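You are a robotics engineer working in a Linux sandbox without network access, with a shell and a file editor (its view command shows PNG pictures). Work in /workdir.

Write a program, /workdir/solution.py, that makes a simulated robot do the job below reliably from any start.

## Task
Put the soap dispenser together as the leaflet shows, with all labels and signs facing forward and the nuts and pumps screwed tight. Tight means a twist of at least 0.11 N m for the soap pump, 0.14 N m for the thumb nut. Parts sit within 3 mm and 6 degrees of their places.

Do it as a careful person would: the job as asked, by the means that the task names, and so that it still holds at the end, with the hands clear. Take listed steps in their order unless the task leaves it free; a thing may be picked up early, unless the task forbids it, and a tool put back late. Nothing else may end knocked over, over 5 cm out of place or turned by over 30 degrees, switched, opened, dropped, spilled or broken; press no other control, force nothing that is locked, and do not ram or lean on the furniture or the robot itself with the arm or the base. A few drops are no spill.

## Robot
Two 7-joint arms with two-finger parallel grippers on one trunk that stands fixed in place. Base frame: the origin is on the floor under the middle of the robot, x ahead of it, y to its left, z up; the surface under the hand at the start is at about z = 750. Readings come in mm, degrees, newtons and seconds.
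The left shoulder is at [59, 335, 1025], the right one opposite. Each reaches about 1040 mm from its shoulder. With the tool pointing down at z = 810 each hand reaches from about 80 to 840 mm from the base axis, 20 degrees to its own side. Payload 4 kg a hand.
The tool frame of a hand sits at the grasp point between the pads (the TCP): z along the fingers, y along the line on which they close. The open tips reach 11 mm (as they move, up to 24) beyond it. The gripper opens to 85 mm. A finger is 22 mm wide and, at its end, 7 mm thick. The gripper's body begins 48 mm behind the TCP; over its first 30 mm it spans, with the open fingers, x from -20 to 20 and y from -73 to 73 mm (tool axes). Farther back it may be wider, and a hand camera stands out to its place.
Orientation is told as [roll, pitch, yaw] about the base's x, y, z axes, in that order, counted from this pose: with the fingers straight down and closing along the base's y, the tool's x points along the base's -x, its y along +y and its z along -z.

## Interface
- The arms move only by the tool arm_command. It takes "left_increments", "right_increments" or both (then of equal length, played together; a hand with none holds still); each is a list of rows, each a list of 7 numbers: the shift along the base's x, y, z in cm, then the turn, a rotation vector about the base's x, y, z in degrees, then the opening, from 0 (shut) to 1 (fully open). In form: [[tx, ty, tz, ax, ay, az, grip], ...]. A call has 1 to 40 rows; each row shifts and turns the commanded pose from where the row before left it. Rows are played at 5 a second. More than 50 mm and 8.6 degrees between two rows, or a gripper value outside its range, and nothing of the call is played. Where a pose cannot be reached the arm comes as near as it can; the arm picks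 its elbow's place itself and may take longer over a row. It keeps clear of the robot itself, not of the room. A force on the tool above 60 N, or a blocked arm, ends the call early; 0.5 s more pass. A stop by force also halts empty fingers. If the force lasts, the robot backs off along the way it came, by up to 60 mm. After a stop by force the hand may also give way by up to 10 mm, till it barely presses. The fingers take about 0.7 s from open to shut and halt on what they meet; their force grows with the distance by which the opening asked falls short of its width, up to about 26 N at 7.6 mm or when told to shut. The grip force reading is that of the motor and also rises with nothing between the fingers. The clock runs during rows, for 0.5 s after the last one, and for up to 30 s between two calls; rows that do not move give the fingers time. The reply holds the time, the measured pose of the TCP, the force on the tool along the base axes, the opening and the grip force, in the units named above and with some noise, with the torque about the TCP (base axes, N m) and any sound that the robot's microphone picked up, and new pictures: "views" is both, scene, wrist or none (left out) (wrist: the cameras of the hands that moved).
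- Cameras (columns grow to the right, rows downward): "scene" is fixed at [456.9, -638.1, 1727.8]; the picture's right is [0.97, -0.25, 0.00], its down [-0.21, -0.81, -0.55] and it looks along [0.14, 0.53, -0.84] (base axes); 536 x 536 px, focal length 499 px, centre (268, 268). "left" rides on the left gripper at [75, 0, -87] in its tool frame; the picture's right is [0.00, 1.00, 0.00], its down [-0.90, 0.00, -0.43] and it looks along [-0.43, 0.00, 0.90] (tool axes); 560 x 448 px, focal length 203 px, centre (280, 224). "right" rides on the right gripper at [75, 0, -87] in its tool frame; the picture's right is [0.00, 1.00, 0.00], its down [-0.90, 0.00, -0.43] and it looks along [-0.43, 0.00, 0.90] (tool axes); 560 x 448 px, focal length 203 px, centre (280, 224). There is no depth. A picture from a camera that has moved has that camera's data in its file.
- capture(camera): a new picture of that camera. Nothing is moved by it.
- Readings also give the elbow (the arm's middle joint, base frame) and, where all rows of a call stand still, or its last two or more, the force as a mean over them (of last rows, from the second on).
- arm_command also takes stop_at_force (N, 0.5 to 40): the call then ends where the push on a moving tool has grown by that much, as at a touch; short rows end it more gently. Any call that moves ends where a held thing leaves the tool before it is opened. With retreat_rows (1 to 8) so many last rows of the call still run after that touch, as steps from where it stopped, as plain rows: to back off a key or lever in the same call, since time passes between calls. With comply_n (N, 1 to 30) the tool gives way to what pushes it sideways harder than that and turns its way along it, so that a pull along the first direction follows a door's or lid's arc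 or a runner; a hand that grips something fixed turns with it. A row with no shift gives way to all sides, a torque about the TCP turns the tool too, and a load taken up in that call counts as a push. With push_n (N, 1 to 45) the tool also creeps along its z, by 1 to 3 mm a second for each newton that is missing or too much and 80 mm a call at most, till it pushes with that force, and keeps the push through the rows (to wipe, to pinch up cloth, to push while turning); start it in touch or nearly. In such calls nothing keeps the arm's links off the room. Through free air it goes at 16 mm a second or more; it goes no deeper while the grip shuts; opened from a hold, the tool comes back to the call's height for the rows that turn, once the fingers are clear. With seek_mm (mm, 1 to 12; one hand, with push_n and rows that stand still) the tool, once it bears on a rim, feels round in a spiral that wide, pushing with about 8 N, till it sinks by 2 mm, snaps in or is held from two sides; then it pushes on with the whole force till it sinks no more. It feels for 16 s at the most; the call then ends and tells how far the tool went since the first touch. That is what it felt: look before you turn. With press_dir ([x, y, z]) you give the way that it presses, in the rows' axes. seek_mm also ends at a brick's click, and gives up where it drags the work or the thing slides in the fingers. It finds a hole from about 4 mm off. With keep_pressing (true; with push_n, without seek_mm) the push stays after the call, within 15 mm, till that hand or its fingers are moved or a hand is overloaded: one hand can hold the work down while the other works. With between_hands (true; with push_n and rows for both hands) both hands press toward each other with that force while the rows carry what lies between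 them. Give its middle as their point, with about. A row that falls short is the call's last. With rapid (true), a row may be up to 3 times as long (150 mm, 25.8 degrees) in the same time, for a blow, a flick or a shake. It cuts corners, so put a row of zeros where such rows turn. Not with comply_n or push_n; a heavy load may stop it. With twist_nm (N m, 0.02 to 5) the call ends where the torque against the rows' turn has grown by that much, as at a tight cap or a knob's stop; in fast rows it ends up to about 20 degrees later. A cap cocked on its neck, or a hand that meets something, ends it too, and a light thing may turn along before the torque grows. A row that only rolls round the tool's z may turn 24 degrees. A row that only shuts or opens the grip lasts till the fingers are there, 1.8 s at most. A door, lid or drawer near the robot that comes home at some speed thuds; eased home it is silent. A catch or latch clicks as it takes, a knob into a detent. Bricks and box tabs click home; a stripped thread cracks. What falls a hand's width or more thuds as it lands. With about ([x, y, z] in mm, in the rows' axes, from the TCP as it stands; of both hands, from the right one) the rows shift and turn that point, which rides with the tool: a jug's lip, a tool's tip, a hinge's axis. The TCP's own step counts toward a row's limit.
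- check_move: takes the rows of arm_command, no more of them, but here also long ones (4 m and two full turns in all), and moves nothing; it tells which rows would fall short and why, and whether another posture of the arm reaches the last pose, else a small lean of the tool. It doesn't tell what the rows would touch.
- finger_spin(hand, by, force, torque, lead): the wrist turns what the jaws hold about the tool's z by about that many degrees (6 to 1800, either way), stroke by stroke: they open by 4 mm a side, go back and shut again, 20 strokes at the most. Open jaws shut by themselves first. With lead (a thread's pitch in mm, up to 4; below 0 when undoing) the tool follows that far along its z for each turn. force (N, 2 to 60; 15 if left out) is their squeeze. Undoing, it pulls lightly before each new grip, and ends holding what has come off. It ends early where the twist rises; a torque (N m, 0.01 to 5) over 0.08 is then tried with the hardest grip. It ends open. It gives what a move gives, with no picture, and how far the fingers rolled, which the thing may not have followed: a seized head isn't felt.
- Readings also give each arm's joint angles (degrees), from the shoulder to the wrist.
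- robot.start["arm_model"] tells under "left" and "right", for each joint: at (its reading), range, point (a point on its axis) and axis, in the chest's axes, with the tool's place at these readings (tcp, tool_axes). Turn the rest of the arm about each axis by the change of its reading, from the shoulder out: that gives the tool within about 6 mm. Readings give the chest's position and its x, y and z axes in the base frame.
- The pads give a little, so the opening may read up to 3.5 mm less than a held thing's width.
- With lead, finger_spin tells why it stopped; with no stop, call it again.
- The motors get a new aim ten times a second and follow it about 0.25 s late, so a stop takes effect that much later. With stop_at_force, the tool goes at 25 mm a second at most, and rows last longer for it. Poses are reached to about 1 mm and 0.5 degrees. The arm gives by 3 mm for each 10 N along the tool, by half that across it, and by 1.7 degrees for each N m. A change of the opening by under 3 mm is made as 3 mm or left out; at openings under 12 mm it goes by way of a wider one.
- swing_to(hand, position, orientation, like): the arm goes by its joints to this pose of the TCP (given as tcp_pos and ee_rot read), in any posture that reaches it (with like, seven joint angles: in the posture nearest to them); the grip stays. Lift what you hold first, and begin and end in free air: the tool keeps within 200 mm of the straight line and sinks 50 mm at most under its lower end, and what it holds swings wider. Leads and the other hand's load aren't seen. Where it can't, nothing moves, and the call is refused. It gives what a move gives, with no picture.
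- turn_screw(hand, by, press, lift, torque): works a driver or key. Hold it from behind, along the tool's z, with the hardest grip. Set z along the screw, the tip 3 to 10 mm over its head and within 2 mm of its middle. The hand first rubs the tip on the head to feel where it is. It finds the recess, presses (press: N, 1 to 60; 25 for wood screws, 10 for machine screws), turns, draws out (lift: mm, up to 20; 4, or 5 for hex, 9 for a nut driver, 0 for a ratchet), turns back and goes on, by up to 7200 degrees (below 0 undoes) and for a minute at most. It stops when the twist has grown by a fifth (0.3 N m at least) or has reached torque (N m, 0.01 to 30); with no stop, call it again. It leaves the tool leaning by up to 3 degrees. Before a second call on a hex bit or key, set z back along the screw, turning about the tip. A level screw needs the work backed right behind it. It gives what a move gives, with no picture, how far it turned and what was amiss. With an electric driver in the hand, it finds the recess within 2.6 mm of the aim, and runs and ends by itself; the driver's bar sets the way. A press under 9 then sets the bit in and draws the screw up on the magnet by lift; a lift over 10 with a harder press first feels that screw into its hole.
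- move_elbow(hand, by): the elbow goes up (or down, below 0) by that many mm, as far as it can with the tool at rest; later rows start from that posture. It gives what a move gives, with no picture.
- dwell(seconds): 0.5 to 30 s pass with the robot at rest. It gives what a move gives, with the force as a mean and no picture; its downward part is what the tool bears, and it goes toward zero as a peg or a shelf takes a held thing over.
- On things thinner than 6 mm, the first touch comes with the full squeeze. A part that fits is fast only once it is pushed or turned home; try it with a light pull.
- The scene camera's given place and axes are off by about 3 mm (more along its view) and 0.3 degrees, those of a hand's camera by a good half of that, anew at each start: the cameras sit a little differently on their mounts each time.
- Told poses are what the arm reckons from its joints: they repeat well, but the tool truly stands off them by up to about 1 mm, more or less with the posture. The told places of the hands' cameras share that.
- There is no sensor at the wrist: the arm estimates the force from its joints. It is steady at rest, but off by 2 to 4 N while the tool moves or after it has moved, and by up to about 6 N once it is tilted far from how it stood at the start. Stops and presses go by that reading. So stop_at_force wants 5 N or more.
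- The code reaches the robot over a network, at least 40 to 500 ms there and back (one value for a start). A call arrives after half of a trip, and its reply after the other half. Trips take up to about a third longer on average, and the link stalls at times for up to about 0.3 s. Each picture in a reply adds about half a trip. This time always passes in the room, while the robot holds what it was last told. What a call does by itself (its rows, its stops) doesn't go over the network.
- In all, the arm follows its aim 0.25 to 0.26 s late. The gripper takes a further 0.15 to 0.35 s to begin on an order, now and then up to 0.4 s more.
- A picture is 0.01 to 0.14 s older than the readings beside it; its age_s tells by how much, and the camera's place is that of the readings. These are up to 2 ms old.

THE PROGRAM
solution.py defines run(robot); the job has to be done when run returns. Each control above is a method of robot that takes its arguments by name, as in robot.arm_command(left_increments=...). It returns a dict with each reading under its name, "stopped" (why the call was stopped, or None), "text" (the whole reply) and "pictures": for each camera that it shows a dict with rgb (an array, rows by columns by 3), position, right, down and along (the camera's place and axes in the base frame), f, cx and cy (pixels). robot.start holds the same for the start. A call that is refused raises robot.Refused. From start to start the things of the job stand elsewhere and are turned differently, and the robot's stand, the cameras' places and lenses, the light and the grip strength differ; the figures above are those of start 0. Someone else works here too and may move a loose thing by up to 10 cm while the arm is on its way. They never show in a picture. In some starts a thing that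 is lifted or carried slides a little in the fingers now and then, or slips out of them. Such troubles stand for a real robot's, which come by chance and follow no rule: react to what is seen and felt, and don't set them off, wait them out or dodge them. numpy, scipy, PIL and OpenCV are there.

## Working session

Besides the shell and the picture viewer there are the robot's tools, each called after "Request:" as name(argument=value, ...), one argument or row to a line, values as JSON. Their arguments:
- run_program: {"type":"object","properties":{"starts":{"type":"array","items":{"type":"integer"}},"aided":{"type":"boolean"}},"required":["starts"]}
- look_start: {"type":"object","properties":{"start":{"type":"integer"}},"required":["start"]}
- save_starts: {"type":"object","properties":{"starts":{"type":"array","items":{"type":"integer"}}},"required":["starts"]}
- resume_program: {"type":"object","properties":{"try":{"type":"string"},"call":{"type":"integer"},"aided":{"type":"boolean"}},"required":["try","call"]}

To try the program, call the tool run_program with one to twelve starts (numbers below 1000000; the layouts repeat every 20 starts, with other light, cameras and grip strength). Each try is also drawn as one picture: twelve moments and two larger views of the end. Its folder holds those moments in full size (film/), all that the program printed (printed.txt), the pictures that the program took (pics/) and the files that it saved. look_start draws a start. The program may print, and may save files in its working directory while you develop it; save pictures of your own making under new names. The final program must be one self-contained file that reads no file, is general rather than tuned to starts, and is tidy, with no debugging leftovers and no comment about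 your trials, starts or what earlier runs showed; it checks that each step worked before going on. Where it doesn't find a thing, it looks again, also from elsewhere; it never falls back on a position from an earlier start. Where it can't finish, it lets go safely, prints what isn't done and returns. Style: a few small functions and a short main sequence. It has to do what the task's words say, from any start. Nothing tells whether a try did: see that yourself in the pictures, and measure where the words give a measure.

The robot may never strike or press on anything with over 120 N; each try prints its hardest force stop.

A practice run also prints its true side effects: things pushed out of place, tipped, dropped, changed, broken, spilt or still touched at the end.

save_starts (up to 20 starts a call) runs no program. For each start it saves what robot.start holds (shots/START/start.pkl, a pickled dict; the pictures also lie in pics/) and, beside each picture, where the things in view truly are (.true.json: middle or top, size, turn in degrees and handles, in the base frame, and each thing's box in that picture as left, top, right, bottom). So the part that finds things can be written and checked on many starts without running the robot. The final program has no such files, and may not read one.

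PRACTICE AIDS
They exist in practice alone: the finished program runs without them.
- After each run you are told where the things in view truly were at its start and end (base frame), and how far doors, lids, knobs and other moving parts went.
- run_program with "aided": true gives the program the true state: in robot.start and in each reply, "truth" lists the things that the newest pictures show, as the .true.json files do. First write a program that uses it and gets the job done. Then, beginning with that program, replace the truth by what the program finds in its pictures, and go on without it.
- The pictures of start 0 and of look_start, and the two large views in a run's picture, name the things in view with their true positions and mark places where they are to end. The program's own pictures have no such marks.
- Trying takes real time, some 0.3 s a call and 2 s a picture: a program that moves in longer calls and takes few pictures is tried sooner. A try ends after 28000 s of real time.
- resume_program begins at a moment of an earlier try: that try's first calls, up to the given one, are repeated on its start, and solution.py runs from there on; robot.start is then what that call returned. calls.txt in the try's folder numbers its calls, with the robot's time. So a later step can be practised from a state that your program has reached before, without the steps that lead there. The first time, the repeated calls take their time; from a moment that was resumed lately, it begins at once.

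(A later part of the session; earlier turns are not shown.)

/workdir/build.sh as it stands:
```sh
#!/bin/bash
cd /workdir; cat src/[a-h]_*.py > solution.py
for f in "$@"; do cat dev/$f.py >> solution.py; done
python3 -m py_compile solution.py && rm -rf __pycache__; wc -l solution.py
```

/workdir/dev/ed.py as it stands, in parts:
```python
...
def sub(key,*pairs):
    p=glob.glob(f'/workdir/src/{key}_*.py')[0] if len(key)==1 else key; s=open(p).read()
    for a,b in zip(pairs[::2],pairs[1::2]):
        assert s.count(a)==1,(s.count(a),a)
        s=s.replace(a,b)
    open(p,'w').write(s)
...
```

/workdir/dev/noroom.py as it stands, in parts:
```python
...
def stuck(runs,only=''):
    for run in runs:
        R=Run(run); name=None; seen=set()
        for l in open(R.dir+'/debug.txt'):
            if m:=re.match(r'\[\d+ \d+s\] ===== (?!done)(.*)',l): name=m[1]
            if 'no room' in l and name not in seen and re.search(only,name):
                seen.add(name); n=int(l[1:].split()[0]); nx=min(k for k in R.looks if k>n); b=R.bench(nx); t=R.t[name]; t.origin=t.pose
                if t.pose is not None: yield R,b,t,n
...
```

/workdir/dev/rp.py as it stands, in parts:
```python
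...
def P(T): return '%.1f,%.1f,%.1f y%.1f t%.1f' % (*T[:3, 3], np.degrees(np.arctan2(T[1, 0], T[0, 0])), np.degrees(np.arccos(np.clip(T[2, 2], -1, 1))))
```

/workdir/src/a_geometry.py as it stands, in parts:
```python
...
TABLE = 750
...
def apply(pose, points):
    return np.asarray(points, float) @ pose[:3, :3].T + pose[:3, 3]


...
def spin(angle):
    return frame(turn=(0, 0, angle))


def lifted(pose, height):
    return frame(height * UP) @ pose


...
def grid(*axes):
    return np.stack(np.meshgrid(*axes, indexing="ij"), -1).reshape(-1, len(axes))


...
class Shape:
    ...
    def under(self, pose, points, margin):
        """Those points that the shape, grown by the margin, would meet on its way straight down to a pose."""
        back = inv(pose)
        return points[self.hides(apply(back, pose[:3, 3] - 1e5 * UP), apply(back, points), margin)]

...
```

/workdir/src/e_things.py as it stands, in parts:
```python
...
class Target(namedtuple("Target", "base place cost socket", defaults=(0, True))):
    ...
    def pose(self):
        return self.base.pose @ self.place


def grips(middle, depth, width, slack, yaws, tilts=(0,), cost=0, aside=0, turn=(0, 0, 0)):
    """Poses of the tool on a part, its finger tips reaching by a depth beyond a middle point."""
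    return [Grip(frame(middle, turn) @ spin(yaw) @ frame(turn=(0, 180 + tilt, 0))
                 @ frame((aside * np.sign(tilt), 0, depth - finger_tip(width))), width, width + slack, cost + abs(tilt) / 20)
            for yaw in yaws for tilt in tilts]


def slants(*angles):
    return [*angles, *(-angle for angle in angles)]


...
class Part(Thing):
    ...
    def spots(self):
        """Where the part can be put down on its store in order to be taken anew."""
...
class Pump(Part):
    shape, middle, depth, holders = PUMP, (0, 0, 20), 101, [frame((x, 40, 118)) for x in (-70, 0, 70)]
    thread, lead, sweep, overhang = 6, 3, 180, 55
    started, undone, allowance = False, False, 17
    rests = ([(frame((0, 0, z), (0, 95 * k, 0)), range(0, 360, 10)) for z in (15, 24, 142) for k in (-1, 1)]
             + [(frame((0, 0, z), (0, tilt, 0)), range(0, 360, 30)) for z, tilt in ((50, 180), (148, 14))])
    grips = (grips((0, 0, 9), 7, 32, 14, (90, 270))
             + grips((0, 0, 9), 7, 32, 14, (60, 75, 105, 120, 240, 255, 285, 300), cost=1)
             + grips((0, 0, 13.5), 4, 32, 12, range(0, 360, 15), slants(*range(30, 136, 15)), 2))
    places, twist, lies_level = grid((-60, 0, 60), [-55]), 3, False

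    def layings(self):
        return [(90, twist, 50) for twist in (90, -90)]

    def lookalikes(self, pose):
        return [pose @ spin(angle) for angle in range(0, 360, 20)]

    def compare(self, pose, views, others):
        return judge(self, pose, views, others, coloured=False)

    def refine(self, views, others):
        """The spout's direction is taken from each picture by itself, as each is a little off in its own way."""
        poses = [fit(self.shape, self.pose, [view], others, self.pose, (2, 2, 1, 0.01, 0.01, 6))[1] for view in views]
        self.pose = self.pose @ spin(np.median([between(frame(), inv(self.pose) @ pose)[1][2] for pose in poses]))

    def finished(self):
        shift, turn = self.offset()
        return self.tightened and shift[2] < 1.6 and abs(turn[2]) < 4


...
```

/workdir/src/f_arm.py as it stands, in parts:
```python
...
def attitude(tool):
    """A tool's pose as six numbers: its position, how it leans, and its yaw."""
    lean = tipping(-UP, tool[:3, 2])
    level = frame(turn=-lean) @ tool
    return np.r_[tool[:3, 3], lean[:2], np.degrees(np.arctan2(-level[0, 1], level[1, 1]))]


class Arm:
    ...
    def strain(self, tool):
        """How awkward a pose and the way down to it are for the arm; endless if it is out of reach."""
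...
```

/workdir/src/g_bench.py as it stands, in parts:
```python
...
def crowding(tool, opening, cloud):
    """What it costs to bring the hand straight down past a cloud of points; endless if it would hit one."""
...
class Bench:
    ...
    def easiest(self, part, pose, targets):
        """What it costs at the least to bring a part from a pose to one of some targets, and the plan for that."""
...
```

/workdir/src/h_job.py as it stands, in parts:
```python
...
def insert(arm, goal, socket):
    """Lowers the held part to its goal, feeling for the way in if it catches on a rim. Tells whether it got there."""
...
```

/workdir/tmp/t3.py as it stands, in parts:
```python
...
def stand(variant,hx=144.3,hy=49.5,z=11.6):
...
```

```bash
cd /workdir && cat dev/drop.py dev/debug.py dev/noroom.py dev/sum.sh; ls dev runs
```

```text
# ================================================================ DROP EXPERIMENT
_D = dict(done=set(), left=None, rng=None)
_play = Arm.play
def _dropping(arm, rows, **options):
    _D['rng'] = rng = _D['rng'] or np.random.default_rng(int(abs(arm.robot.start['left_tcp_pos'][0] * 10)) + _SEED)
    part = arm.part
    if part and part.name not in _D['done'] and arm.lowest(arm.tool)[2] > 900 and len(rows) > 4:
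        if rng.random() > _RATE[type(part).__name__]: _D['done'].add(part.name)
        elif rng.random() < 0.8 or options:
            _D['done'].add(part.name)
            _play(arm, rows[:rng.integers(1, min(len(rows), 12 if options else 40))], **options)
            _log('DROP', part.name, _p(part.pose))
            part.pose, arm.part = None, None
            arm.opening = min(arm.gap + 8, 85); _play(arm, [STILL] * 6); arm.opening = 0
            raise Trouble('it slipped out of the fingers')
    return _play(arm, rows, **options)
Arm.play = _dropping
_SEED, _RATE = 0, dict(Bottle=0.15, Plate=0.3, Nut=0.4, Pump=0.8, Sign=1)
Nut.finished = Pump.finished = lambda p: p.in_place()
def assemble(bench):
    return [part for part in bench.parts if not persist(bench, part.name, partial(advance, bench, part))]


# ================================================================ DEV WRAPPER
import time as _time, pickle as _pickle, traceback as _tb
np.set_printoptions(precision=1, suppress=True, linewidth=200)
_L = open('debug.txt', 'w'); _S = dict(t=0, n=0, truth={}, bench=None, looks=[], calls=[])
def _log(*a): print(f"[{_S['n']} {_S['t']:.0f}s]", *a, file=_L, flush=True)
def _p(T):
    if T is None: return 'None'
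    return '%.1f,%.1f,%.1f y%.1f t%.1f' % (*T[:3, 3], np.degrees(np.arctan2(T[1, 0], T[0, 0])), np.degrees(np.arccos(np.clip(T[2, 2], -1, 1))))
def _tool(a): return '%s %.1f,%.1f,%.1f lean %.0f,%.0f yaw %.0f' % (a.side[0], *attitude(a.tool)) + ' roll %.0f/%.0f' % (a.roll, a.posture(a.tool)[0])
_MID = {STAND: (0, 0, 67.5), BOTTLE: (0, 0, 67.5), PLATE: (0, 0, 4), NUT: (0, 0, 7), PUMP: (0, -7.5, -26), SIGN: (0, 0, 14), BOARD: (0, 0, 8), RACK: (0, 0, 59), LEAFLET: (0, 0, 133), REST: (0, 0, 10)}
def _err(thing, pose=None):
    pose = thing.pose if pose is None else pose
    if pose is None: return ''
    key = 'soap pump' if thing.shape is PUMP else 'thumb nut' if thing.shape is NUT else thing.name
    c = apply(pose, _MID[thing.shape]); T = [t for t in _S['truth'] if key in t['name']]
    if not T: return ''
    t = min(T, key=lambda t: norm(c - t['centre']))
    return 'ERR %s y%.0f T%d' % (c - t['centre'], wrap(np.degrees(np.arctan2(pose[1, 0], pose[0, 0])) - t['yaw']), t['tilt'])
class _Robot:
    def __init__(s, r): s.r = r; s.start = r.start; s.Refused = r.Refused
    def __getattr__(s, name):
        def call(**kw):
            try: r = getattr(s.r, name)(**kw)
            except s.r.Refused as e: _log('REFUSED', name, e); raise
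            _S['n'] += 1; _S['t'] = r.get('time', _S['t'])
            if r.get('pictures'): _S['truth'] = r.get('truth', [])
            side = kw.get('hand') or ('left' if 'left_increments' in kw else 'right')
            extra = [l[:170] for l in r['text'].split('\n') if l and not l.startswith(('left_', 'right_', 'chest', 'time', 'stopped', 'strokes')) and 'allow a turn' not in l and 'picture' not in l]
            if r.get('stopped') or extra: _log('   >', name, side[0], (r.get('stopped') or '')[:100], *extra, r.get(side + '_tcp_pos'), 'F', r.get(side + '_ft_force'), r.get(side + '_ft_torque'), 'gap', r.get(side + '_finger_gap'))
            _S['calls'].append((_S['n'], name, side, {k: v for k, v in r.items() if k.startswith(side) or k in ('time', 'stopped')}))
            return r
        return call
def _wrap(owner, name, before=None, after=None):
    get = owner.get if isinstance(owner, dict) else lambda n: getattr(owner, n)
    f = get(name)
    def g(*a, **k):
        if before: before(*a, **k)
        t0 = _time.process_time(); r = f(*a, **k); _S['cpu'] = _time.process_time() - t0
        if after: after(r, *a, **k)
        return r
    owner.__setitem__(name, g) if isinstance(owner, dict) else setattr(owner, name, g)
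_G = globals(); _Q = []
_wrap(_G, 'judge', after=lambda r, *a, **k: _Q.append(r[0]))
_M = []
_wrap(_G, 'marking', after=lambda r, *a: _M.append(r))
_wrap(Bench, '__init__', after=lambda r, b, *a: _S.update(bench=b))
_wrap(Bench, 'find', lambda *a: _Q.clear(), lambda r, b, t, v: _log('  find', t.name, len(v), 'v', r, 'q %.2f/%.2f n%d' % (_Q[0] if _Q else 0, max(_Q, default=0), len(_Q)), _p(t.pose), _err(t), '%.1fs' % _S['cpu']))
_wrap(Bench, 'orient', lambda *a: (_Q.clear(), _M.clear()), lambda r, b, t, v: t.shape is not PLATE and _log('  orient', t.name, r, ' '.join('%.0f' % (100 * q) for q in sorted(_Q)[::-1][:4]), 'm', ' '.join('%.0f' % (10 * m) for m in _M[:5]), _p(t.pose), _err(t)))
def _after_look(v, b, a):
    _S['looks'].append(dict(n=_S['n'], side=a.side, tool=a.tool, gap=a.gap, mount=a.mount, white=a.white, held=a.part and a.part.name, hold=a.hold, before=_S['hold'], poses={t.name: t.pose for t in b.things}, truth=_S['truth']))
    if a.part:
        d = between(_S['hold'], a.hold); _log(' look', _tool(a), *(('HOLD change', *d) if norm(d[0]) > .01 else ()), 'held', _err(a.part))
    else: _log(' look', _tool(a))
_wrap(Bench, 'look', lambda b, a: _S.update(hold=a.hold), _after_look)
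_wrap(_G, 'drag', lambda b, p: _log('DRAG', p.name, _p(p.pose)), lambda r, b, p: _log('DRAGGED', _tool(b.active), _p(p.pose)))
_wrap(Bench, 'plan', after=lambda r, b, p: r and _log('PLAN', p.name, r[0].side, 'grip', attitude(r[1].pose), 'to', r[2].base.name, _p(r[2].place), 'rolls %.0f %.0f' % (r[0].posture(p.pose @ r[1].pose)[0], r[0].posture(r[2].pose @ r[1].pose)[0]), '%.1fs' % _S['cpu']))
_wrap(Part, 'in_place', after=lambda r, p: _log('IN_PLACE', p.name, r, *p.offset()))
_wrap(Bench, 'survey', lambda b: _log('SURVEY'))
_wrap(Arm, 'unwind', lambda a: _log(' unwind', _tool(a), a.reply[a.side + '_joint angles']), lambda r, a: _log('     ->', _tool(a), a.reply[a.side + '_joint angles']))
_wrap(_G, 'pick', after=lambda r, b, a, p, g: _log(' picked', p.name, _tool(a), 'gap', a.gap))
_wrap(_G, 'let_go', lambda a, o: _log(' let go', _tool(a), a.part and _p(inv(_S['bench'].stand.pose) @ a.part.pose)))
for _n in ('screw_nut', 'screw_pump', 'undo_pump'): _wrap(_G, _n, lambda b, p, n=_n: _log(n.upper(), p.name, *p.offset()), lambda r, b, p: _log(' screwed', _tool(b.active)))
_wrap(Pump, 'finished', after=lambda r, p: p.tightened and _log('FINAL', p.name, r, *p.offset(), _err(p)))
_wrap(Nut, 'finished', after=lambda r, p: p.tightened and _log('FINAL', p.name, r, *p.offset(), _err(p)))
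_wrap(_G, 'clinch', lambda a, t: _log(' clinch', t), lambda r, *a: _log('FINAL nut %.1f' % r))
_wrap(_G, 'persist', lambda b, n, *a: (_log('=====', n), _S.setdefault('marks', {}).update({_S['n']: _state(b, n)})), lambda r, b, n, *a: _log('===== done', n, r))
_wrap(_G, 'insert', lambda a, g, s: _log(' insert goal %.1f,%.1f,%.1f' % tuple(g[:3, 3]), 'aim err', *between(a.aim, a.tool)), lambda r, a, g, s: _log(' inserted', r, *between(g, a.tool)))
def _state(b, name):
    return dict(name=name, arms=[{k: getattr(a, k) for k in ('mount', 'white', 'opening')} for a in b.arms],
                things=[dict({k: v for k, v in vars(t).items() if k in ('pose', 'origin', 'started', 'tightened')}, base=t.base and t.base.name) for t in b.things])
def _trouble(self, *a):
    Exception.__init__(self, *a); _log('TROUBLE', *a, '@', '<'.join(f.name for f in _tb.extract_stack()[::-1][1:9] if f.name not in ('g', '<listcomp>', '<genexpr>')))
Trouble.__init__ = _trouble
_run = run
def run(robot):
    try: _run(_Robot(robot))
    except BaseException:
        _log(_tb.format_exc()); print(_tb.format_exc()[-500:])
    finally:
        _log('END cpu %.0f' % _time.process_time()); _pickle.dump(dict(looks=_S['looks'], calls=_S['calls'], marks=_S.get('marks')), open('looks.pkl', 'wb'))
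"""noroom.py filter runs...: replans where there was no room"""
import sys,time; sys.path.insert(0,'/workdir/dev')
from reg import *
def stuck(runs,only=''):
    for run in runs:
        R=Run(run); name=None; seen=set()
        for l in open(R.dir+'/debug.txt'):
            if m:=re.match(r'\[\d+ \d+s\] ===== (?!done)(.*)',l): name=m[1]
            if 'no room' in l and name not in seen and re.search(only,name):
                seen.add(name); n=int(l[1:].split()[0]); nx=min(k for k in R.looks if k>n); b=R.bench(nx); t=R.t[name]; t.origin=t.pose
                if t.pose is not None: yield R,b,t,n
if __name__=='__main__':
    for R,b,t,n in stuck(sys.argv[2:],sys.argv[1]):
        cloud=b.cloud(t); free=[(g,crowding(t.pose@g.pose,g.opening,np.r_[cloud,apply(t.pose,t.shape.cloud)])) for g in t.grips]; free=[(g,c) for g,c in free if c<np.inf]
        reach=[(g,c) for g,c in free if min(a.strain(t.pose@g.pose) for a in b.arms)<np.inf]; t0=time.time()
        try: p=b.plan(t); r='%s %s -> %s %s'%(p.arm.side,attitude(t.pose@p.grip.pose)[3:].round(),p.target.base.name,P(p.target.place))+' w%d room %.0f'%(p.grip.width,dict((id(g),c) for g,c in free)[id(p.grip)])
        except AttributeError: r='NONE'
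        print(R.dir[-2:],n,t.name,P(t.pose),'free',len(free),'reach',len(reach),r,'%.0fs'%(time.time()-t0),flush=True)
#!/bin/bash
# compact view of a run's log
for d in "$@"; do echo "## $d"; grep -hE "TROUBLE|REFUSED|SURVEY|Error|HOLD|OFFSET|inserted False|done .* False|END|    > |${X:-zzzz}" /workdir/runs/$d/debug.txt | grep -v "changed by as much\|fingers rolled" | cut -c1-${W:-200}; done
dev:
base.py
collect.py
debug.py
drop.py
drops.py
ed.py
exp1.py
exp2.py
exp3.py
exp4.py
exp5.py
fit0.py
mkresume.py
noroom.py
off.py
offset.py
plans.py
refind.py
reg.py
rp.py
seg.sh
sum.sh
tools.py
topmap.py

runs:
002_start13
003_start0
004_start0
005_start0
006_start0
007_start0
008_start0
009_start0
010_start0
011_start0
012_start0
013_start0
014_start20
014_start22
015_start21
015_start23
015_start24
015_start25
015_start26
015_start27
015_start28
015_start29
015_start30
015_start31
015_start32
015_start33
016_start34
016_start35
016_start36
016_start37
016_start38
016_start39
017_start0
018_start0
019_start0
020_start0
020_start1
020_start13
020_start3
020_start5
020_start7
021_start1
021_start10
021_start2
021_start7
021_start8
021_start9
022_start9
023_start9
024_start9
025_start9
026_start9
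027_start9
028_start9
029_start9
030_start9
031_start9
032_start0
033_start0
034_start0
034_start11
034_start16
034_start2
034_start4
034_start5
035_start5
036_start5
037_start5
038_start5
039_start5
040_start5
041_start10
041_start12
041_start13
041_start17
041_start20
041_start6
042_start13
042_start20
042_start41
042_start43
042_start47
042_start48
043_start49
043_start51
043_start54
043_start55
043_start58
043_start59
043_start62
043_start64
043_start65
043_start66
043_start70
043_start76
044_start64
045_start64
046_start64
047_start1
047_start2
047_start3
047_start4
047_start5
047_start7
```

```bash
cd /workdir && cat dev/reg.py dev/rp.py | head -120; cat > tmp/h1.py <<'EOF'
import sys; sys.path.insert(0,'/workdir/dev')
from noroom import *
for R,b,t,n in stuck(['047_start3'],'pump'):
    print(n,t.name,P(t.pose))
    if n!=508: continue
    cloud=b.cloud(t)
    print([ (p.name,P(p.pose)) for p in b.parts if 'pump' in p.name]); print(P(t.store.pose), P(b.stand.pose))
    for spot in t.spots():
        if not spot.socket: continue
        nearby = cloud[cloud[:, 2] > (spot.pose[2, 3] + 10 if spot.socket else TABLE + 9)]
        print(P(spot.pose), len(t.shape.under(spot.pose, nearby, 12)), round(b.easiest(t,t.pose,[spot])[0],1))
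    for yaw in range(0,360,30):
        print(yaw, round(b.easiest(t,t.pose,[Target(t.stand, lifted(t.place,t.thread)@spin(yaw))])[0],1))
EOF
OMP_NUM_THREADS=1 timeout 500 python3 tmp/h1.py
```

```text
"""offline regression: reg.py hold|find runs..."""
import sys,re; sys.path.insert(0,'/workdir/dev')
from rp import *
import rp
MID = {STAND: (0, 0, 67.5), BOTTLE: (0, 0, 67.5), PLATE: (0, 0, 4), NUT: (0, 0, 7), PUMP: (0, -7.5, -26), SIGN: (0, 0, 14), BOARD: (0, 0, 8), RACK: (0, 0, 59), LEAFLET: (0, 0, 133), REST: (0, 0, 10)}
def err(t,pose,truth):
    key='soap pump' if t.shape is PUMP else 'thumb nut' if t.shape is NUT else t.name
    c=apply(pose,MID[t.shape]); T=[u for u in truth if key in u['name']]
    if not T: return None
    u=min(T,key=lambda u:norm(c-u['centre'])); tilt=np.degrees(np.arccos(np.clip(pose[2,2],-1,1)))
    y=wrap(np.degrees(np.arctan2(pose[1,0],pose[0,0]))-u['yaw']); y={NUT:0,PLATE:wrap(2*y)/2,SIGN:wrap(2*y)/2,BOTTLE:wrap(4*y)/4}.get(t.shape,y)*(u['tilt']<30)
    return np.r_[c-u['centre'],y,tilt-(min(u['tilt'],180-u['tilt']) if t.shape is PLATE else u['tilt'])]
def bad(e): return bool(e is not None and (norm(e[:2])>2.3 or abs(e[2])>2.5 or abs(e[3])>3.5 or abs(e[4])>3))
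np.set_printoptions(precision=1,suppress=True,linewidth=200)
def holds(run,only=''):
    R=Run(run)
    for n,l in R.looks.items():
        if not l['held'] or only not in l['held']: continue
        t=R.t[l['held']]; v=R.view(n,False); t.pose=old=l['tool']@l['before']
        a=types.SimpleNamespace(part=t,tool=l['tool'],hold=l['before'],gap=l['gap']); Arm.check_hold(a,v)
        s=[fit(t.shape,p,[v],[],l['tool'],(0.2,0.2,0.2,.01,.01,.01))[0] for p in (old,t.pose)]; e0,e1=err(t,old,l['truth']),err(t,t.pose,l['truth'])
        if max(apart(old,t.pose))>.01 or bad(e1) or max(apart(l['hold'],l['before']))>.01: print(run[4:],n,t.name,'n%d'%len(v.contour(t.shape,old,[])[0]),'%.2f %.2f'%tuple(s),e0,e1,'BAD'*bad(e1),flush=True)
def episodes(run):
    R=Run(run); N=list(R.looks); picked=set(); seen=set()
    for line in open(R.dir+'/debug.txt'):
        if m:=re.match(r'\[(\d+) \d+s\]  picked (.*) [lr] -?\d',line): picked.add(m[2])
        if m:=re.match(r'\[(\d+) \d+s\]   find (.*) (\d+) v',line):
            n,name,k=int(m[1]),m[2],int(m[3]); i=N.index(n) if n in N else None
            if i is None or i<12 or not R.t[name].loose or R.looks[n]['poses'][name] is None or (n,name) in seen: continue
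            seen.add((n,name)); L=N[i-k+1:i+1]; b=R.bench(n); t=R.t[name]; t.pose=R.looks[L[0]]['poses'][name]; t.origin=t.pose if name in picked else None
            if t.pose is not None: yield R,b,t,L
def finds(run,only='',top=1300):
    tot=nb=0
    for R,b,t,L in episodes(run):
        if only not in t.name or L[-1]>top: continue
        V=[R.view(n) for n in L]; q,p=judge(t,t.pose,V,b.others(t)); truth=sum((R.looks[n]['truth'] for n in L),[]); e0,e=err(t,t.pose,truth),err(t,p,truth); tot+=1
        if bad(e) or q<.5: nb+=1; print(run[4:],L[-1],t.name,len(L),'v q%.2f'%q,e0,e,'BAD'*bad(e),flush=True)
    print(run,nb,'of',tot)
if __name__=='__main__':
    for r in sys.argv[3:]: dict(hold=holds,find=finds)[sys.argv[1]](r,sys.argv[2])
"""replay helpers: R=Run('018_start0'); R.view(n); R.bench(n)"""
import sys,pickle,types,glob,json
sys.path.insert(0,'/workdir/dev')
from off import *
ns={}; source('abcdefgh',ns); globals().update({k:v for k,v in ns.items() if not k.startswith('__')})
_start=pickle.load(open('/workdir/data/20.pkl','rb'))[0][1]
class Run:
    def __init__(s,name):
        s.dir=f'/workdir/runs/{name}'; d=pickle.load(open(s.dir+'/looks.pkl','rb')); s.looks={l['n']:l for l in d['looks']}; s.calls=d['calls']
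        F=sorted((f[:-4] for f in glob.glob(s.dir+'/pics/*.png')),key=lambda f:int(f.split('/')[-1].split('_')[0])); s.files=dict(zip(list(s.looks)[::-1],F[::-1]))
        s.b=Bench(types.SimpleNamespace(start=_start,Refused=KeyError)); s.t={t.name:t for t in s.b.things}
    def view(s,n,load=True,mount=None):
        l=s.looks[n]; f=s.files[n]; p=json.load(open(f+'.json')); p['rgb']=np.array(Image.open(f+'.png').convert('RGB'))
        last=[k for k in s.looks.values() if k['side']==l['side']][-1]
        a=types.SimpleNamespace(side=l['side'],tool=l['tool'],gap=l['gap'],mount=last['mount'] if mount is None else mount,white=last['white']); v=View(a,p); v.l=l
        if load and l['held']: v.load=[(s.t[l['held']].shape,l['poses'][l['held']])]
        return v
    def bench(s,n):
        l=s.looks[n]
        for k,p in l['poses'].items(): s.t[k].pose=p
        for a in s.b.arms: a.part=s.t[l['held']] if l['held'] and a.side==l['side'] else None
        return s.b
    def draw(s,n,names=(),size=(700,560),focus=None,g=.8,pad=25,after=False):
        v=s.view(n,False); b=s.bench(n); P=[]
        if after:
            m=min([k for k in s.looks if k>n],default=n); b=s.bench(m)
        for k in names:
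            t=s.t[k]; P.append(v.contour(t.shape,t.pose,b.others(t))[0])
        P=np.concatenate(P) if P else np.zeros((0,3))
        if focus is None:
            F=apply(v.camera,np.array([[-280,-224,v.focal],[280,224,v.focal]])); pad=0
        else: F=apply(s.t[focus].pose,s.t[focus].shape.cloud)
        return crop(v,F,size,pad,g,False,P if len(P) else None,str(n))
def P(T): return '%.1f,%.1f,%.1f y%.1f t%.1f' % (*T[:3, 3], np.degrees(np.arctan2(T[1, 0], T[0, 0])), np.degrees(np.arccos(np.clip(T[2, 2], -1, 1))))
304 shampoo pump 514.7,-7.6,766.8 y-5.0 t90.0
508 body wash pump 364.9,-291.0,768.6 y-126.5 t96.6Traceback (most recent call last):
  File "/workdir/tmp/h1.py", line 7, in <module>
    print([ (p.name,P(p.pose)) for p in b.parts if 'pump' in p.name]); print(P(t.store.pose), P(b.stand.pose))
                    ~^^^^^^^^
  File "/workdir/dev/rp.py", line 34, in P
    def P(T): return '%.1f,%.1f,%.1f y%.1f t%.1f' % (*T[:3, 3], np.degrees(np.arctan2(T[1, 0], T[0, 0])), np.degrees(np.arccos(np.clip(T[2, 2], -1, 1))))
                                                      ~^^^^^^^
TypeError: 'NoneType' object is not subscriptable
```

```bash
cd /workdir && sed -i "s/if 'pump' in p.name\]/if 'pump' in p.name and p.pose is not None]/" tmp/h1.py && OMP_NUM_THREADS=1 timeout 500 python3 tmp/h1.py
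```

```text
304 shampoo pump 514.7,-7.6,766.8 y-5.0 t90.0
508 body wash pump 364.9,-291.0,768.6 y-126.5 t96.6
[('shampoo pump', '515.0,-7.3,765.2 y-87.6 t90.0'), ('body wash pump', '364.9,-291.0,768.6 y-126.5 t96.6')]
469.1,-372.4,750.0 y-95.4 t0.0 376.4,-68.7,750.0 y-123.3 t0.0
515.6,-306.5,868.0 y-95.4 t0.0 0 inf
515.6,-306.5,868.0 y-50.4 t0.0 0 inf
515.6,-306.5,868.0 y-5.4 t0.0 0 inf
515.6,-306.5,868.0 y39.6 t0.0 0 inf
515.6,-306.5,868.0 y84.6 t0.0 0 inf
515.6,-306.5,868.0 y129.6 t0.0 0 inf
515.6,-306.5,868.0 y174.6 t0.0 0 inf
515.6,-306.5,868.0 y-140.4 t0.0 0 inf
508.9,-376.2,868.0 y-95.4 t0.0 0 inf
508.9,-376.2,868.0 y-50.4 t0.0 0 inf
508.9,-376.2,868.0 y-5.4 t0.0 0 inf
508.9,-376.2,868.0 y39.6 t0.0 0 inf
508.9,-376.2,868.0 y84.6 t0.0 0 inf
508.9,-376.2,868.0 y129.6 t0.0 0 inf
508.9,-376.2,868.0 y174.6 t0.0 0 inf
508.9,-376.2,868.0 y-140.4 t0.0 0 inf
502.3,-445.9,868.0 y-95.4 t0.0 0 inf
502.3,-445.9,868.0 y-50.4 t0.0 0 inf
502.3,-445.9,868.0 y-5.4 t0.0 0 inf
502.3,-445.9,868.0 y39.6 t0.0 0 inf
502.3,-445.9,868.0 y84.6 t0.0 0 inf
502.3,-445.9,868.0 y129.6 t0.0 0 inf
502.3,-445.9,868.0 y174.6 t0.0 0 inf
502.3,-445.9,868.0 y-140.4 t0.0 0 inf
0 inf
30 inf
60 inf
90 inf
120 inf
150 inf
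180 inf
210 inf
240 inf
270 52.9
300 inf
330 inf
```

```bash
cd /workdir && cat > tmp/h1.py <<'EOF'
import sys; sys.path.insert(0,'/workdir/dev')
from noroom import *
for R,b,t,n in stuck(['047_start3'],'pump'):
    print(n,t.name,P(t.pose))
    if n!=508: continue
    cloud=b.cloud(t)
    for a in b.arms:
      for g in t.grips:
        tool=t.pose@g.pose
        s=a.strain(tool)
        if s<np.inf and (c:=crowding(tool,g.opening,np.r_[cloud,apply(t.pose,t.shape.cloud)]))<np.inf:
            res=[]
            for spot in list(t.spots())[8:16]:
                T=spot.pose@g.pose
                res.append('%.0f/%.0f'%(a.strain(T),crowding(T,g.opening,np.r_[cloud,apply(spot.pose,t.shape.cloud)])))
            print(a.side,attitude(tool)[3:].round(),'in part',attitude(g.pose)[3:].round(),'x',g.pose[:3,0].round(1),'%.1f %.1f'%(s,c),' '.join(res))
EOF
OMP_NUM_THREADS=1 timeout 500 python3 tmp/h1.py
```

```text
304 shampoo pump 514.7,-7.6,766.8 y-5.0 t90.0
508 body wash pump 364.9,-291.0,768.6 y-126.5 t96.6
right [ 5. -4. 63.] in part [ 0. 90. -0.] x [-0.  0.  1.] 3.3 1.5 2/inf inf/inf inf/inf inf/inf inf/inf 6/inf inf/inf 6/inf
right [-8.  3. 63.] in part [  0. 105.  -0.] x [0.3 0.  1. ] 3.5 1.5 inf/inf inf/inf inf/inf inf/inf inf/inf inf/inf inf/inf 6/inf
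right [-21.  10.  62.] in part [  0. 120.  -0.] x [0.5 0.  0.9] 4.2 3.5 inf/inf inf/inf inf/inf inf/inf inf/inf inf/inf inf/inf inf/inf
right [-35.  17.  62.] in part [  0. 135.  -0.] x [0.7 0.  0.7] 4.6 31.5 inf/inf inf/inf inf/inf inf/inf inf/inf inf/inf inf/inf inf/inf
right [-15. -10.  60.] in part [-27. 101.  15.] x [0.2 0.1 1. ] 6.1 1.5 inf/inf inf/inf inf/inf inf/inf inf/inf inf/inf inf/inf 7/inf
right [-28.  -2.  58.] in part [-31. 116.  15.] x [0.5 0.1 0.9] 7.2 31.5 inf/inf inf/inf inf/inf inf/inf inf/inf inf/inf inf/inf inf/inf
right [  51.  -14. -122.] in part [ 12.  43. 165.] x [ 0.7 -0.2 -0.7] 3.2 31.5 0/inf 0/inf inf/inf inf/inf 0/inf 0/inf inf/inf 2/inf
right [  39.   -5. -120.] in part [ 16.  58. 165.] x [ 0.5 -0.1 -0.9] 2.0 31.5 0/inf 1/inf inf/inf inf/inf 0/inf 0/inf inf/inf inf/inf
right [  26.    2. -118.] in part [ 19.  72. 165.] x [ 0.2 -0.1 -1. ] 1.2 31.5 0/inf inf/inf inf/inf inf/inf inf/inf 0/inf inf/inf inf/inf
right [  12.    9. -116.] in part [ 23.  87. 165.] x [-0.  0. -1.] 0.8 31.5 0/inf inf/inf inf/inf inf/inf inf/inf 0/inf inf/inf 1/inf
right [  -2.   16. -115.] in part [ 27. 101. 165.] x [-0.2  0.1 -1. ] 0.4 31.5 0/inf inf/inf inf/inf inf/inf inf/inf inf/inf inf/inf 1/inf
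right [ -15.   22. -113.] in part [ 31. 116. 165.] x [-0.5  0.1 -0.9] 0.2 31.5 inf/inf inf/inf inf/inf inf/inf inf/inf inf/inf inf/inf inf/inf
right [ -30.   27. -111.] in part [ 35. 130. 165.] x [-0.7  0.2 -0.7] 0.1 31.5 inf/inf inf/inf inf/inf inf/inf inf/inf inf/inf inf/inf inf/inf
right [  59.  -31. -117.] in part [  0.  30. 180.] x [ 0.9 -0.  -0.5] 5.6 31.5 0/inf 0/inf 1/inf 0/inf 0/inf 1/inf 7/inf 1/inf
right [  46.  -24. -117.] in part [  0.  45. 180.] x [ 0.7 -0.  -0.7] 6.9 6.5 0/inf 1/inf inf/inf 1/inf 0/inf 1/inf inf/inf 1/inf
right [   5.   -4. -117.] in part [  0.  90. 180.] x [-0.  0. -1.] 2.6 1.5 0/inf inf/inf inf/inf inf/inf inf/inf 1/inf inf/inf 1/inf
right [  -8.    3. -117.] in part [  0. 105. 180.] x [-0.3  0.  -1. ] 1.0 1.5 inf/inf inf/inf inf/inf inf/inf inf/inf inf/inf inf/inf 0/inf
right [ -21.   10. -118.] in part [  0. 120. 180.] x [-0.5  0.  -0.9] 0.4 3.5 inf/inf inf/inf inf/inf inf/inf inf/inf inf/inf inf/inf inf/inf
right [ -35.   17. -118.] in part [  0. 135. 180.] x [-0.7  0.  -0.7] 0.1 31.5 inf/inf inf/inf inf/inf inf/inf inf/inf inf/inf inf/inf inf/inf
right [39. -5. 60.] in part [ 16.  58. -15.] x [-0.5  0.1  0.9] 1.0 31.5 1/inf 2/inf inf/inf inf/inf 2/inf 3/inf inf/inf inf/inf
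right [26.  2. 62.] in part [ 19.  72. -15.] x [-0.2  0.1  1. ] 1.1 31.5 2/inf inf/inf inf/inf inf/inf inf/inf 4/inf inf/inf inf/inf
right [12.  9. 64.] in part [ 23.  87. -15.] x [-0.  0.  1.] 1.0 31.5 3/inf inf/inf inf/inf inf/inf inf/inf 6/inf inf/inf 7/inf
right [-2. 16. 65.] in part [ 27. 101. -15.] x [ 0.2 -0.1  1. ] 1.1 31.5 3/inf inf/inf inf/inf inf/inf inf/inf inf/inf inf/inf 3/inf
right [-15.  22.  67.] in part [ 31. 116. -15.] x [ 0.5 -0.1  0.9] 1.4 31.5 inf/inf inf/inf inf/inf inf/inf inf/inf inf/inf inf/inf inf/inf
right [-30.  27.  69.] in part [ 35. 130. -15.] x [ 0.7 -0.2  0.7] 1.7 31.5 inf/inf inf/inf inf/inf inf/inf inf/inf inf/inf inf/inf inf/inf
```

```bash
cd /workdir && cat dev/ed.py && python3 - <<'EOF'
import sys; sys.path.insert(0,'dev')
from ed import *
sub('e', """             + grips((0, 0, 13.5), 4, 32, 12, range(0, 360, 15), slants(*range(30, 136, 15)), 2))
    places, twist, lies_level = grid((-60, 0, 60), [-55]), 3, False
""", """             + grips((0, 0, 13.5), 4, 32, 12, range(0, 360, 15), slants(*range(30, 136, 15)), 2)
             + grips((0, 0, 13.5), 4, 32, 40, slants(0, 15, 30, 150, 165, 180), slants(*range(30, 106, 15)), 3))
    places, twist, lies_level = grid((-60, 0, 60), [-55]), 3, False

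    def targets(self):
        return [Target(self.stand, lifted(self.place, self.thread) @ spin(yaw), 15 * bool(yaw)) for yaw in range(0, 360, 30)]
""")
EOF
OMP_NUM_THREADS=1 timeout 560 python3 dev/noroom.py 'pump' 047_start1 047_start2 047_start3 047_start4 047_start5 047_start7
```

```text
import glob
def sub(key,*pairs):
    p=glob.glob(f'/workdir/src/{key}_*.py')[0] if len(key)==1 else key; s=open(p).read()
    for a,b in zip(pairs[::2],pairs[1::2]):
        assert s.count(a)==1,(s.count(a),a)
        s=s.replace(a,b)
    open(p,'w').write(s)
def cut(key,a,b,new):
    p=glob.glob(f'/workdir/src/{key}_*.py')[0] if len(key)==1 else key; s=open(p).read()
    assert s.count(a)==1,(s.count(a),a)
    i=s.index(a); j=s.index(b,i+1) if b else len(s)
    open(p,'w').write(s[:i]+new+s[j:])
t3 304 shampoo pump 514.7,-7.6,766.8 y-5.0 t90.0 free 8 reach 8 right [  32.   15. -100.] -> pump board -70.0,40.0,118.0 y-135.0 t0.0 w32 room 32 17s
t3 508 body wash pump 364.9,-291.0,768.6 y-126.5 t96.6 free 70 reach 46 right [  59.  -31. -117.] -> stand 70.0,16.0,138.0 y0.0 t0.0 w32 room 4 0s
t4 395 conditioner pump 361.6,-73.3,757.9 y6.4 t90.0 free 0 reach 0 NONE 39s
t4 453 body wash pump 358.8,-71.3,764.0 y174.3 t90.0 free 15 reach 15 right [ 60.  -7. -95.] -> stand 70.0,16.0,138.0 y0.0 t0.0 w32 room 4 1s
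t5 641 shampoo pump 508.6,-322.9,773.8 y9.2 t90.0 free 0 reach 0 NONE 16s
```

```bash
cd /workdir && python3 - <<'EOF'
import sys; sys.path.insert(0,'dev')
from ed import *
sub('e', "slants(0, 15, 30, 150, 165, 180)", "[0, 180, *slants(15, 30, 150, 165)]")
EOF
./build.sh debug drop
```

```text
1446 solution.py
```

Request:
run_program(
  starts=[8,9,10,11,12,14],
  aided=true,
)

```text
start 8: the program ran to its end; ended at 2257 s after 725 calls; force stops 0; side effects: none; picture: runs/048_start8/film.png
truly, at the start (base frame, mm): dispenser stand middle [453.0, -29.0, 817.0], turned 100.0 degrees; shampoo refill middle [585.0, 193.0, 825.0], turned 130.0 degrees; shampoo sign middle [430.0, 270.0, 772.0], turned -90.0 degrees; conditioner refill middle [545.0, 348.0, 825.0], turned -95.0 degrees; conditioner sign middle [430.0, 198.0, 772.0], turned -90.0 degrees; body wash refill middle [565.0, 270.0, 825.0], turned -87.0 degrees; body wash sign middle [430.0, 342.0, 772.0], turned -90.0 degrees; lock plate middle [605.0, -13.0, 774.0], turned -77.0 degrees; soap pump middle [565.0, -295.0, 842.0], turned -103.0 degrees; soap pump middle [549.0, -364.0, 842.0], turned -103.0 degrees; soap pump middle [533.0, -432.0, 842.0], turned -103.0 degrees; thumb nut middle [447.0, -294.0, 765.0], turned -6.0 degrees; thumb nut middle [410.0, -421.0, 765.0], turned 3.0 degrees; pump board middle [518.0, -356.0, 809.0], turned -103.0 degrees; plate rest middle [605.0, -13.0, 760.0], turned -77.0 degrees
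truly, at the end (base frame, mm): dispenser stand middle [452.0, -29.0, 817.0], turned 100.0 degrees; shampoo refill middle [449.0, -100.0, 829.0], turned 100.0 degrees; shampoo sign middle [556.0, 25.0, 758.0], turned -140.0 degrees; conditioner refill middle [437.0, -32.0, 829.0], turned 99.0 degrees; conditioner sign middle [488.0, -22.0, 776.0], turned 100.0 degrees; body wash refill middle [426.0, 38.0, 829.0], turned 100.0 degrees; body wash sign middle [462.0, 237.0, 760.0], turned -97.0 degrees; lock plate middle [437.0, -31.0, 872.0], turned -81.0 degrees; soap pump middle [434.0, 39.0, 861.0], turned 100.0 degrees; soap pump middle [457.0, -99.0, 861.0], turned 99.0 degrees; soap pump middle [439.0, -40.0, 861.0], turned 10.0 degrees; thumb nut middle [417.0, 92.0, 889.0], turned 49.0 degrees; thumb nut middle [459.0, -155.0, 889.0], turned -112.0 degrees; pump board middle [518.0, -356.0, 809.0], turned -103.0 degrees; refill board middle [504.0, 269.0, 758.0], turned -90.0 degrees
left thumb nut: the left thumb nut is not where it was
left thumb nut: it slipped out of the fingers
shampoo pump: it slipped out of the fingers
conditioner pump: it slipped out of the fingers
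body wash pump: it slipped out of the fingers
shampoo sign: it slipped out of the fingers
shampoo sign: something is in the way
shampoo sign: the shampoo sign has been moved
conditioner sign: it slipped out of the fingers
body wash sign: it slipped out of the fingers
body wash sign: the arm fell short
body wash sign: the arm fell short
Not done: shampoo sign, body wash sign

start 9: the program ran to its end; ended at 2912 s after 1043 calls; force stops 0; side effects: none; picture: runs/048_start9/film.png
truly, at the start (base frame, mm): dispenser stand middle [488.0, -113.0, 817.0], turned 61.0 degrees; shampoo refill middle [541.0, 178.0, 825.0], turned 117.0 degrees; shampoo sign middle [480.0, 170.0, 772.0], turned -90.0 degrees; conditioner refill middle [717.0, 132.0, 817.0], turned 87.0 degrees; conditioner sign middle [480.0, 98.0, 772.0], turned -90.0 degrees; body wash refill middle [615.0, 170.0, 825.0], turned -87.0 degrees; body wash sign middle [480.0, 242.0, 772.0], turned -90.0 degrees; lock plate middle [660.0, -141.0, 774.0], turned -90.0 degrees; soap pump middle [622.0, -355.0, 842.0], turned -95.0 degrees; soap pump middle [617.0, -425.0, 842.0], turned -95.0 degrees; soap pump middle [611.0, -495.0, 842.0], turned -95.0 degrees; thumb nut middle [447.0, -340.0, 757.0], turned 10.0 degrees; thumb nut middle [450.0, -414.0, 757.0], turned -53.0 degrees; refill board middle [555.0, 170.0, 758.0], turned -90.0 degrees; pump board middle [585.0, -423.0, 809.0], turned -95.0 degrees; plate rest middle [660.0, -141.0, 760.0], turned -90.0 degrees
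truly, at the end (base frame, mm): dispenser stand middle [488.0, -113.0, 817.0], turned 61.0 degrees; shampoo refill middle [440.0, -167.0, 829.0], turned 61.0 degrees; shampoo sign middle [486.0, -192.0, 776.0], turned 61.0 degrees; conditioner refill middle [474.0, -105.0, 829.0], turned 61.0 degrees; conditioner sign middle [590.0, 159.0, 760.0], turned 157.0 degrees; body wash refill middle [508.0, -44.0, 829.0], turned 61.0 degrees; body wash sign middle [553.0, -69.0, 776.0], turned 61.0 degrees; lock plate middle [475.0, -104.0, 872.0], turned 61.0 degrees; soap pump middle [447.0, -163.0, 861.0], turned 123.0 degrees; soap pump middle [474.0, -113.0, 861.0], turned -2.0 degrees; soap pump middle [515.0, -48.0, 861.0], turned 61.0 degrees; thumb nut middle [414.0, -215.0, 889.0], turned 26.0 degrees; pump board middle [585.0, -423.0, 809.0], turned -95.0 degrees
lock plate: it slipped out of the fingers
right thumb nut: it slipped out of the fingers
shampoo pump: it slipped out of the fingers
conditioner pump: it slipped out of the fingers
body wash pump: it slipped out of the fingers
body wash pump: it slipped out of the fingers
shampoo sign: it slipped out of the fingers
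conditioner sign: it slipped out of the fingers
conditioner sign: it slipped out of the fingers
conditioner sign: the arm fell short
body wash sign: it slipped out of the fingers
Not done: conditioner sign

start 10: the program ran to its end; ended at 3456 s after 1002 calls; force stops 0; side effects: soap sign1 on the floor; picture: runs/048_start10/film.png
truly, at the start (base frame, mm): dispenser stand middle [388.0, -97.0, 817.0], turned -89.0 degrees; shampoo refill middle [447.0, 132.0, 825.0], turned -164.0 degrees; shampoo sign middle [380.0, 220.0, 772.0], turned -90.0 degrees; conditioner refill middle [495.0, 298.0, 825.0], turned -95.0 degrees; conditioner sign middle [380.0, 148.0, 772.0], turned -90.0 degrees; body wash refill middle [515.0, 220.0, 825.0], turned -87.0 degrees; body wash sign middle [380.0, 292.0, 772.0], turned -90.0 degrees; lock plate middle [539.0, -58.0, 774.0], turned -91.0 degrees; soap pump middle [487.0, -335.0, 842.0], turned -90.0 degrees; soap pump middle [487.0, -405.0, 842.0], turned -90.0 degrees; soap pump middle [487.0, -475.0, 842.0], turned -90.0 degrees; thumb nut middle [510.0, -285.0, 762.0], turned 179.0 degrees; thumb nut middle [357.0, -281.0, 761.0], turned -173.0 degrees; pump board middle [455.0, -405.0, 809.0], turned -90.0 degrees; dispenser leaflet middle [751.0, -161.0, 883.0], turned -90.0 degrees; plate rest middle [539.0, -58.0, 760.0], turned -91.0 degrees
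truly, at the end (base frame, mm): dispenser stand middle [387.0, -97.0, 817.0], turned -89.0 degrees; shampoo refill middle [401.0, -27.0, 829.0], turned -89.0 degrees; shampoo sign middle [359.0, -28.0, 775.0], turned -89.0 degrees; conditioner refill middle [402.0, -97.0, 829.0], turned -88.0 degrees; body wash refill middle [404.0, -167.0, 829.0], turned -89.0 degrees; body wash sign middle [353.0, -169.0, 776.0], turned -88.0 degrees; lock plate middle [403.0, -97.0, 872.0], turned -89.0 degrees; soap pump middle [396.0, -167.0, 861.0], turned -89.0 degrees; soap pump middle [405.0, -20.0, 861.0], turned 152.0 degrees; soap pump middle [394.0, -98.0, 861.0], turned -86.0 degrees; thumb nut middle [400.0, 28.0, 889.0], turned 41.0 degrees; thumb nut middle [405.0, -222.0, 889.0], turned -75.0 degrees; pump board middle [455.0, -405.0, 809.0], turned -90.0 degrees
shampoo pump: it slipped out of the fingers
conditioner pump: it slipped out of the fingers
body wash pump: it slipped out of the fingers
shampoo sign: it slipped out of the fingers
shampoo sign: the fingers did not close on it
shampoo sign: the fingers did not close on it
conditioner sign: it slipped out of the fingers
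conditioner sign: it is nowhere to be seen
conditioner sign: it is nowhere to be seen
body wash sign: it slipped out of the fingers
body wash sign: something is in the way
Not done: shampoo sign, conditioner sign

start 11: the program ran to its end; ended at 2730 s after 846 calls; force stops 0; side effects: soap pump0 is still touched; picture: runs/048_start11/film.png
truly, at the start (base frame, mm): dispenser stand middle [330.0, -76.0, 817.0], turned -138.0 degrees; shampoo refill middle [392.0, 215.0, 825.0], turned 68.0 degrees; shampoo sign middle [330.0, 220.0, 772.0], turned -90.0 degrees; conditioner refill middle [445.0, 298.0, 825.0], turned -95.0 degrees; conditioner sign middle [330.0, 148.0, 772.0], turned -90.0 degrees; body wash refill middle [465.0, 220.0, 825.0], turned -87.0 degrees; body wash sign middle [330.0, 292.0, 772.0], turned -90.0 degrees; lock plate middle [520.0, -95.0, 774.0], turned -90.0 degrees; soap pump middle [477.0, -322.0, 842.0], turned -103.0 degrees; soap pump middle [462.0, -390.0, 842.0], turned -103.0 degrees; soap pump middle [447.0, -459.0, 842.0], turned -103.0 degrees; thumb nut middle [276.0, -298.0, 757.0], turned -115.0 degrees; thumb nut middle [423.0, -316.0, 765.0], turned -93.0 degrees; pump board middle [431.0, -383.0, 809.0], turned -103.0 degrees; refill board middle [405.0, 220.0, 758.0], turned -90.0 degrees; plate rest middle [520.0, -95.0, 760.0], turned -90.0 degrees
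truly, at the end (base frame, mm): dispenser stand middle [330.0, -76.0, 817.0], turned -138.0 degrees; shampoo refill middle [392.0, -41.0, 829.0], turned -139.0 degrees; shampoo sign middle [359.0, -3.0, 776.0], turned -138.0 degrees; conditioner refill middle [340.0, -88.0, 829.0], turned -138.0 degrees; conditioner sign middle [306.0, -49.0, 776.0], turned -138.0 degrees; body wash refill middle [288.0, -134.0, 829.0], turned -138.0 degrees; body wash sign middle [254.0, -95.0, 776.0], turned -138.0 degrees; lock plate middle [339.0, -88.0, 872.0], turned -138.0 degrees; soap pump middle [137.0, -299.0, 755.0], turned 40.0 degrees; soap pump middle [335.0, -81.0, 861.0], turned -142.0 degrees; soap pump middle [387.0, -35.0, 861.0], turned -140.0 degrees; thumb nut middle [433.0, -4.0, 889.0], turned 18.0 degrees; thumb nut middle [246.0, -171.0, 889.0], turned 172.0 degrees; pump board middle [431.0, -384.0, 809.0], turned -103.0 degrees
shampoo pump: it slipped out of the fingers
conditioner pump: it slipped out of the fingers
body wash pump: it slipped out of the fingers
body wash pump: it is nowhere to be seen
body wash pump: it is nowhere to be seen
shampoo sign: it slipped out of the fingers
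conditioner sign: it slipped out of the fingers
body wash sign: it slipped out of the fingers
Not done: body wash pump

start 12: the program ran to its end; ended at 2050 s after 750 calls; force stops 0; side effects: none; picture: runs/048_start12/film.png
truly, at the start (base frame, mm): dispenser stand middle [360.0, -35.0, 817.0], turned 91.0 degrees; shampoo refill middle [461.0, 76.0, 778.0], turned -179.0 degrees; shampoo sign middle [330.0, 270.0, 772.0], turned -90.0 degrees; conditioner refill middle [445.0, 348.0, 825.0], turned -95.0 degrees; conditioner sign middle [330.0, 198.0, 772.0], turned -90.0 degrees; body wash refill middle [465.0, 270.0, 825.0], turned -87.0 degrees; body wash sign middle [330.0, 342.0, 772.0], turned -90.0 degrees; lock plate middle [526.0, -33.0, 774.0], turned -87.0 degrees; soap pump middle [427.0, -329.0, 842.0], turned -96.0 degrees; soap pump middle [420.0, -398.0, 842.0], turned -96.0 degrees; soap pump middle [412.0, -468.0, 842.0], turned -96.0 degrees; thumb nut middle [285.0, -289.0, 761.0], turned -94.0 degrees; thumb nut middle [485.0, -240.0, 757.0], turned -132.0 degrees; refill board middle [405.0, 270.0, 758.0], turned -90.0 degrees; pump board middle [388.0, -395.0, 809.0], turned -96.0 degrees; plate rest middle [526.0, -33.0, 760.0], turned -87.0 degrees
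truly, at the end (base frame, mm): dispenser stand middle [360.0, -35.0, 817.0], turned 91.0 degrees; shampoo refill middle [345.0, -105.0, 829.0], turned 90.0 degrees; shampoo sign middle [435.0, 210.0, 760.0], turned 90.0 degrees; conditioner refill middle [346.0, -36.0, 829.0], turned 91.0 degrees; conditioner sign middle [397.0, -35.0, 776.0], turned 91.0 degrees; body wash refill middle [345.0, 34.0, 829.0], turned 91.0 degrees; body wash sign middle [395.0, 36.0, 776.0], turned 90.0 degrees; lock plate middle [345.0, -36.0, 872.0], turned -89.0 degrees; soap pump middle [353.0, -105.0, 861.0], turned 91.0 degrees; soap pump middle [337.0, 34.0, 861.0], turned -89.0 degrees; soap pump middle [354.0, -36.0, 861.0], turned 90.0 degrees; thumb nut middle [344.0, 90.0, 889.0], turned -128.0 degrees; thumb nut middle [346.0, -160.0, 889.0], turned -131.0 degrees; pump board middle [388.0, -395.0, 809.0], turned -96.0 degrees; refill board middle [405.0, 270.0, 758.0], turned -90.0 degrees
shampoo refill: the shampoo refill has been moved
shampoo refill: the shampoo refill is not where it was
right thumb nut: it slipped out of the fingers
body wash pump: it slipped out of the fingers
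shampoo sign: it slipped out of the fingers
shampoo sign: the fingers did not close on it
shampoo sign: the refill board is not where it was
conditioner sign: it slipped out of the fingers
body wash sign: it slipped out of the fingers
Not done: shampoo sign

start 14: the program ran to its end; ended at 2564 s after 862 calls; force stops 0; side effects: none; picture: runs/048_start14/film.png
truly, at the start (base frame, mm): dispenser stand middle [494.0, -58.0, 817.0], turned -51.0 degrees; shampoo refill middle [545.0, 210.0, 825.0], turned -81.0 degrees; shampoo sign middle [480.0, 220.0, 772.0], turned -90.0 degrees; conditioner refill middle [595.0, 298.0, 825.0], turned -95.0 degrees; conditioner sign middle [480.0, 148.0, 772.0], turned -90.0 degrees; body wash refill middle [615.0, 220.0, 825.0], turned -87.0 degrees; body wash sign middle [480.0, 292.0, 772.0], turned -90.0 degrees; lock plate middle [682.0, -92.0, 774.0], turned -90.0 degrees; soap pump middle [608.0, -326.0, 842.0], turned -90.0 degrees; soap pump middle [607.0, -396.0, 842.0], turned -90.0 degrees; soap pump middle [607.0, -466.0, 842.0], turned -90.0 degrees; thumb nut middle [485.0, -525.0, 757.0], turned -119.0 degrees; thumb nut middle [509.0, -309.0, 765.0], turned -163.0 degrees; refill board middle [555.0, 220.0, 758.0], turned -90.0 degrees; pump board middle [575.0, -396.0, 809.0], turned -90.0 degrees
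truly, at the end (base frame, mm): dispenser stand middle [494.0, -58.0, 817.0], turned -51.0 degrees; shampoo refill middle [463.0, 6.0, 829.0], turned -51.0 degrees; shampoo sign middle [487.0, 65.0, 752.0], turned 121.0 degrees; conditioner refill middle [506.0, -49.0, 829.0], turned -51.0 degrees; conditioner sign middle [466.0, -81.0, 776.0], turned -51.0 degrees; body wash refill middle [550.0, -103.0, 829.0], turned -50.0 degrees; body wash sign middle [624.0, 219.0, 760.0], turned 0.0 degrees; lock plate middle [506.0, -48.0, 872.0], turned 129.0 degrees; soap pump middle [456.0, 2.0, 861.0], turned -60.0 degrees; soap pump middle [499.0, -54.0, 862.0], turned -52.0 degrees; soap pump middle [545.0, -109.0, 862.0], turned -38.0 degrees; thumb nut middle [428.0, 49.0, 889.0], turned 9.0 degrees; thumb nut middle [584.0, -146.0, 889.0], turned -170.0 degrees; pump board middle [575.0, -396.0, 809.0], turned -90.0 degrees
lock plate: it slipped out of the fingers
body wash pump: it slipped out of the fingers
shampoo sign: it slipped out of the fingers
shampoo sign: the arm fell short
shampoo sign: the arm fell short
conditioner sign: it slipped out of the fingers
body wash sign: it slipped out of the fingers
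body wash sign: the arm fell short
body wash sign: the fingers did not close on it
Not done: shampoo sign, body wash sign
```

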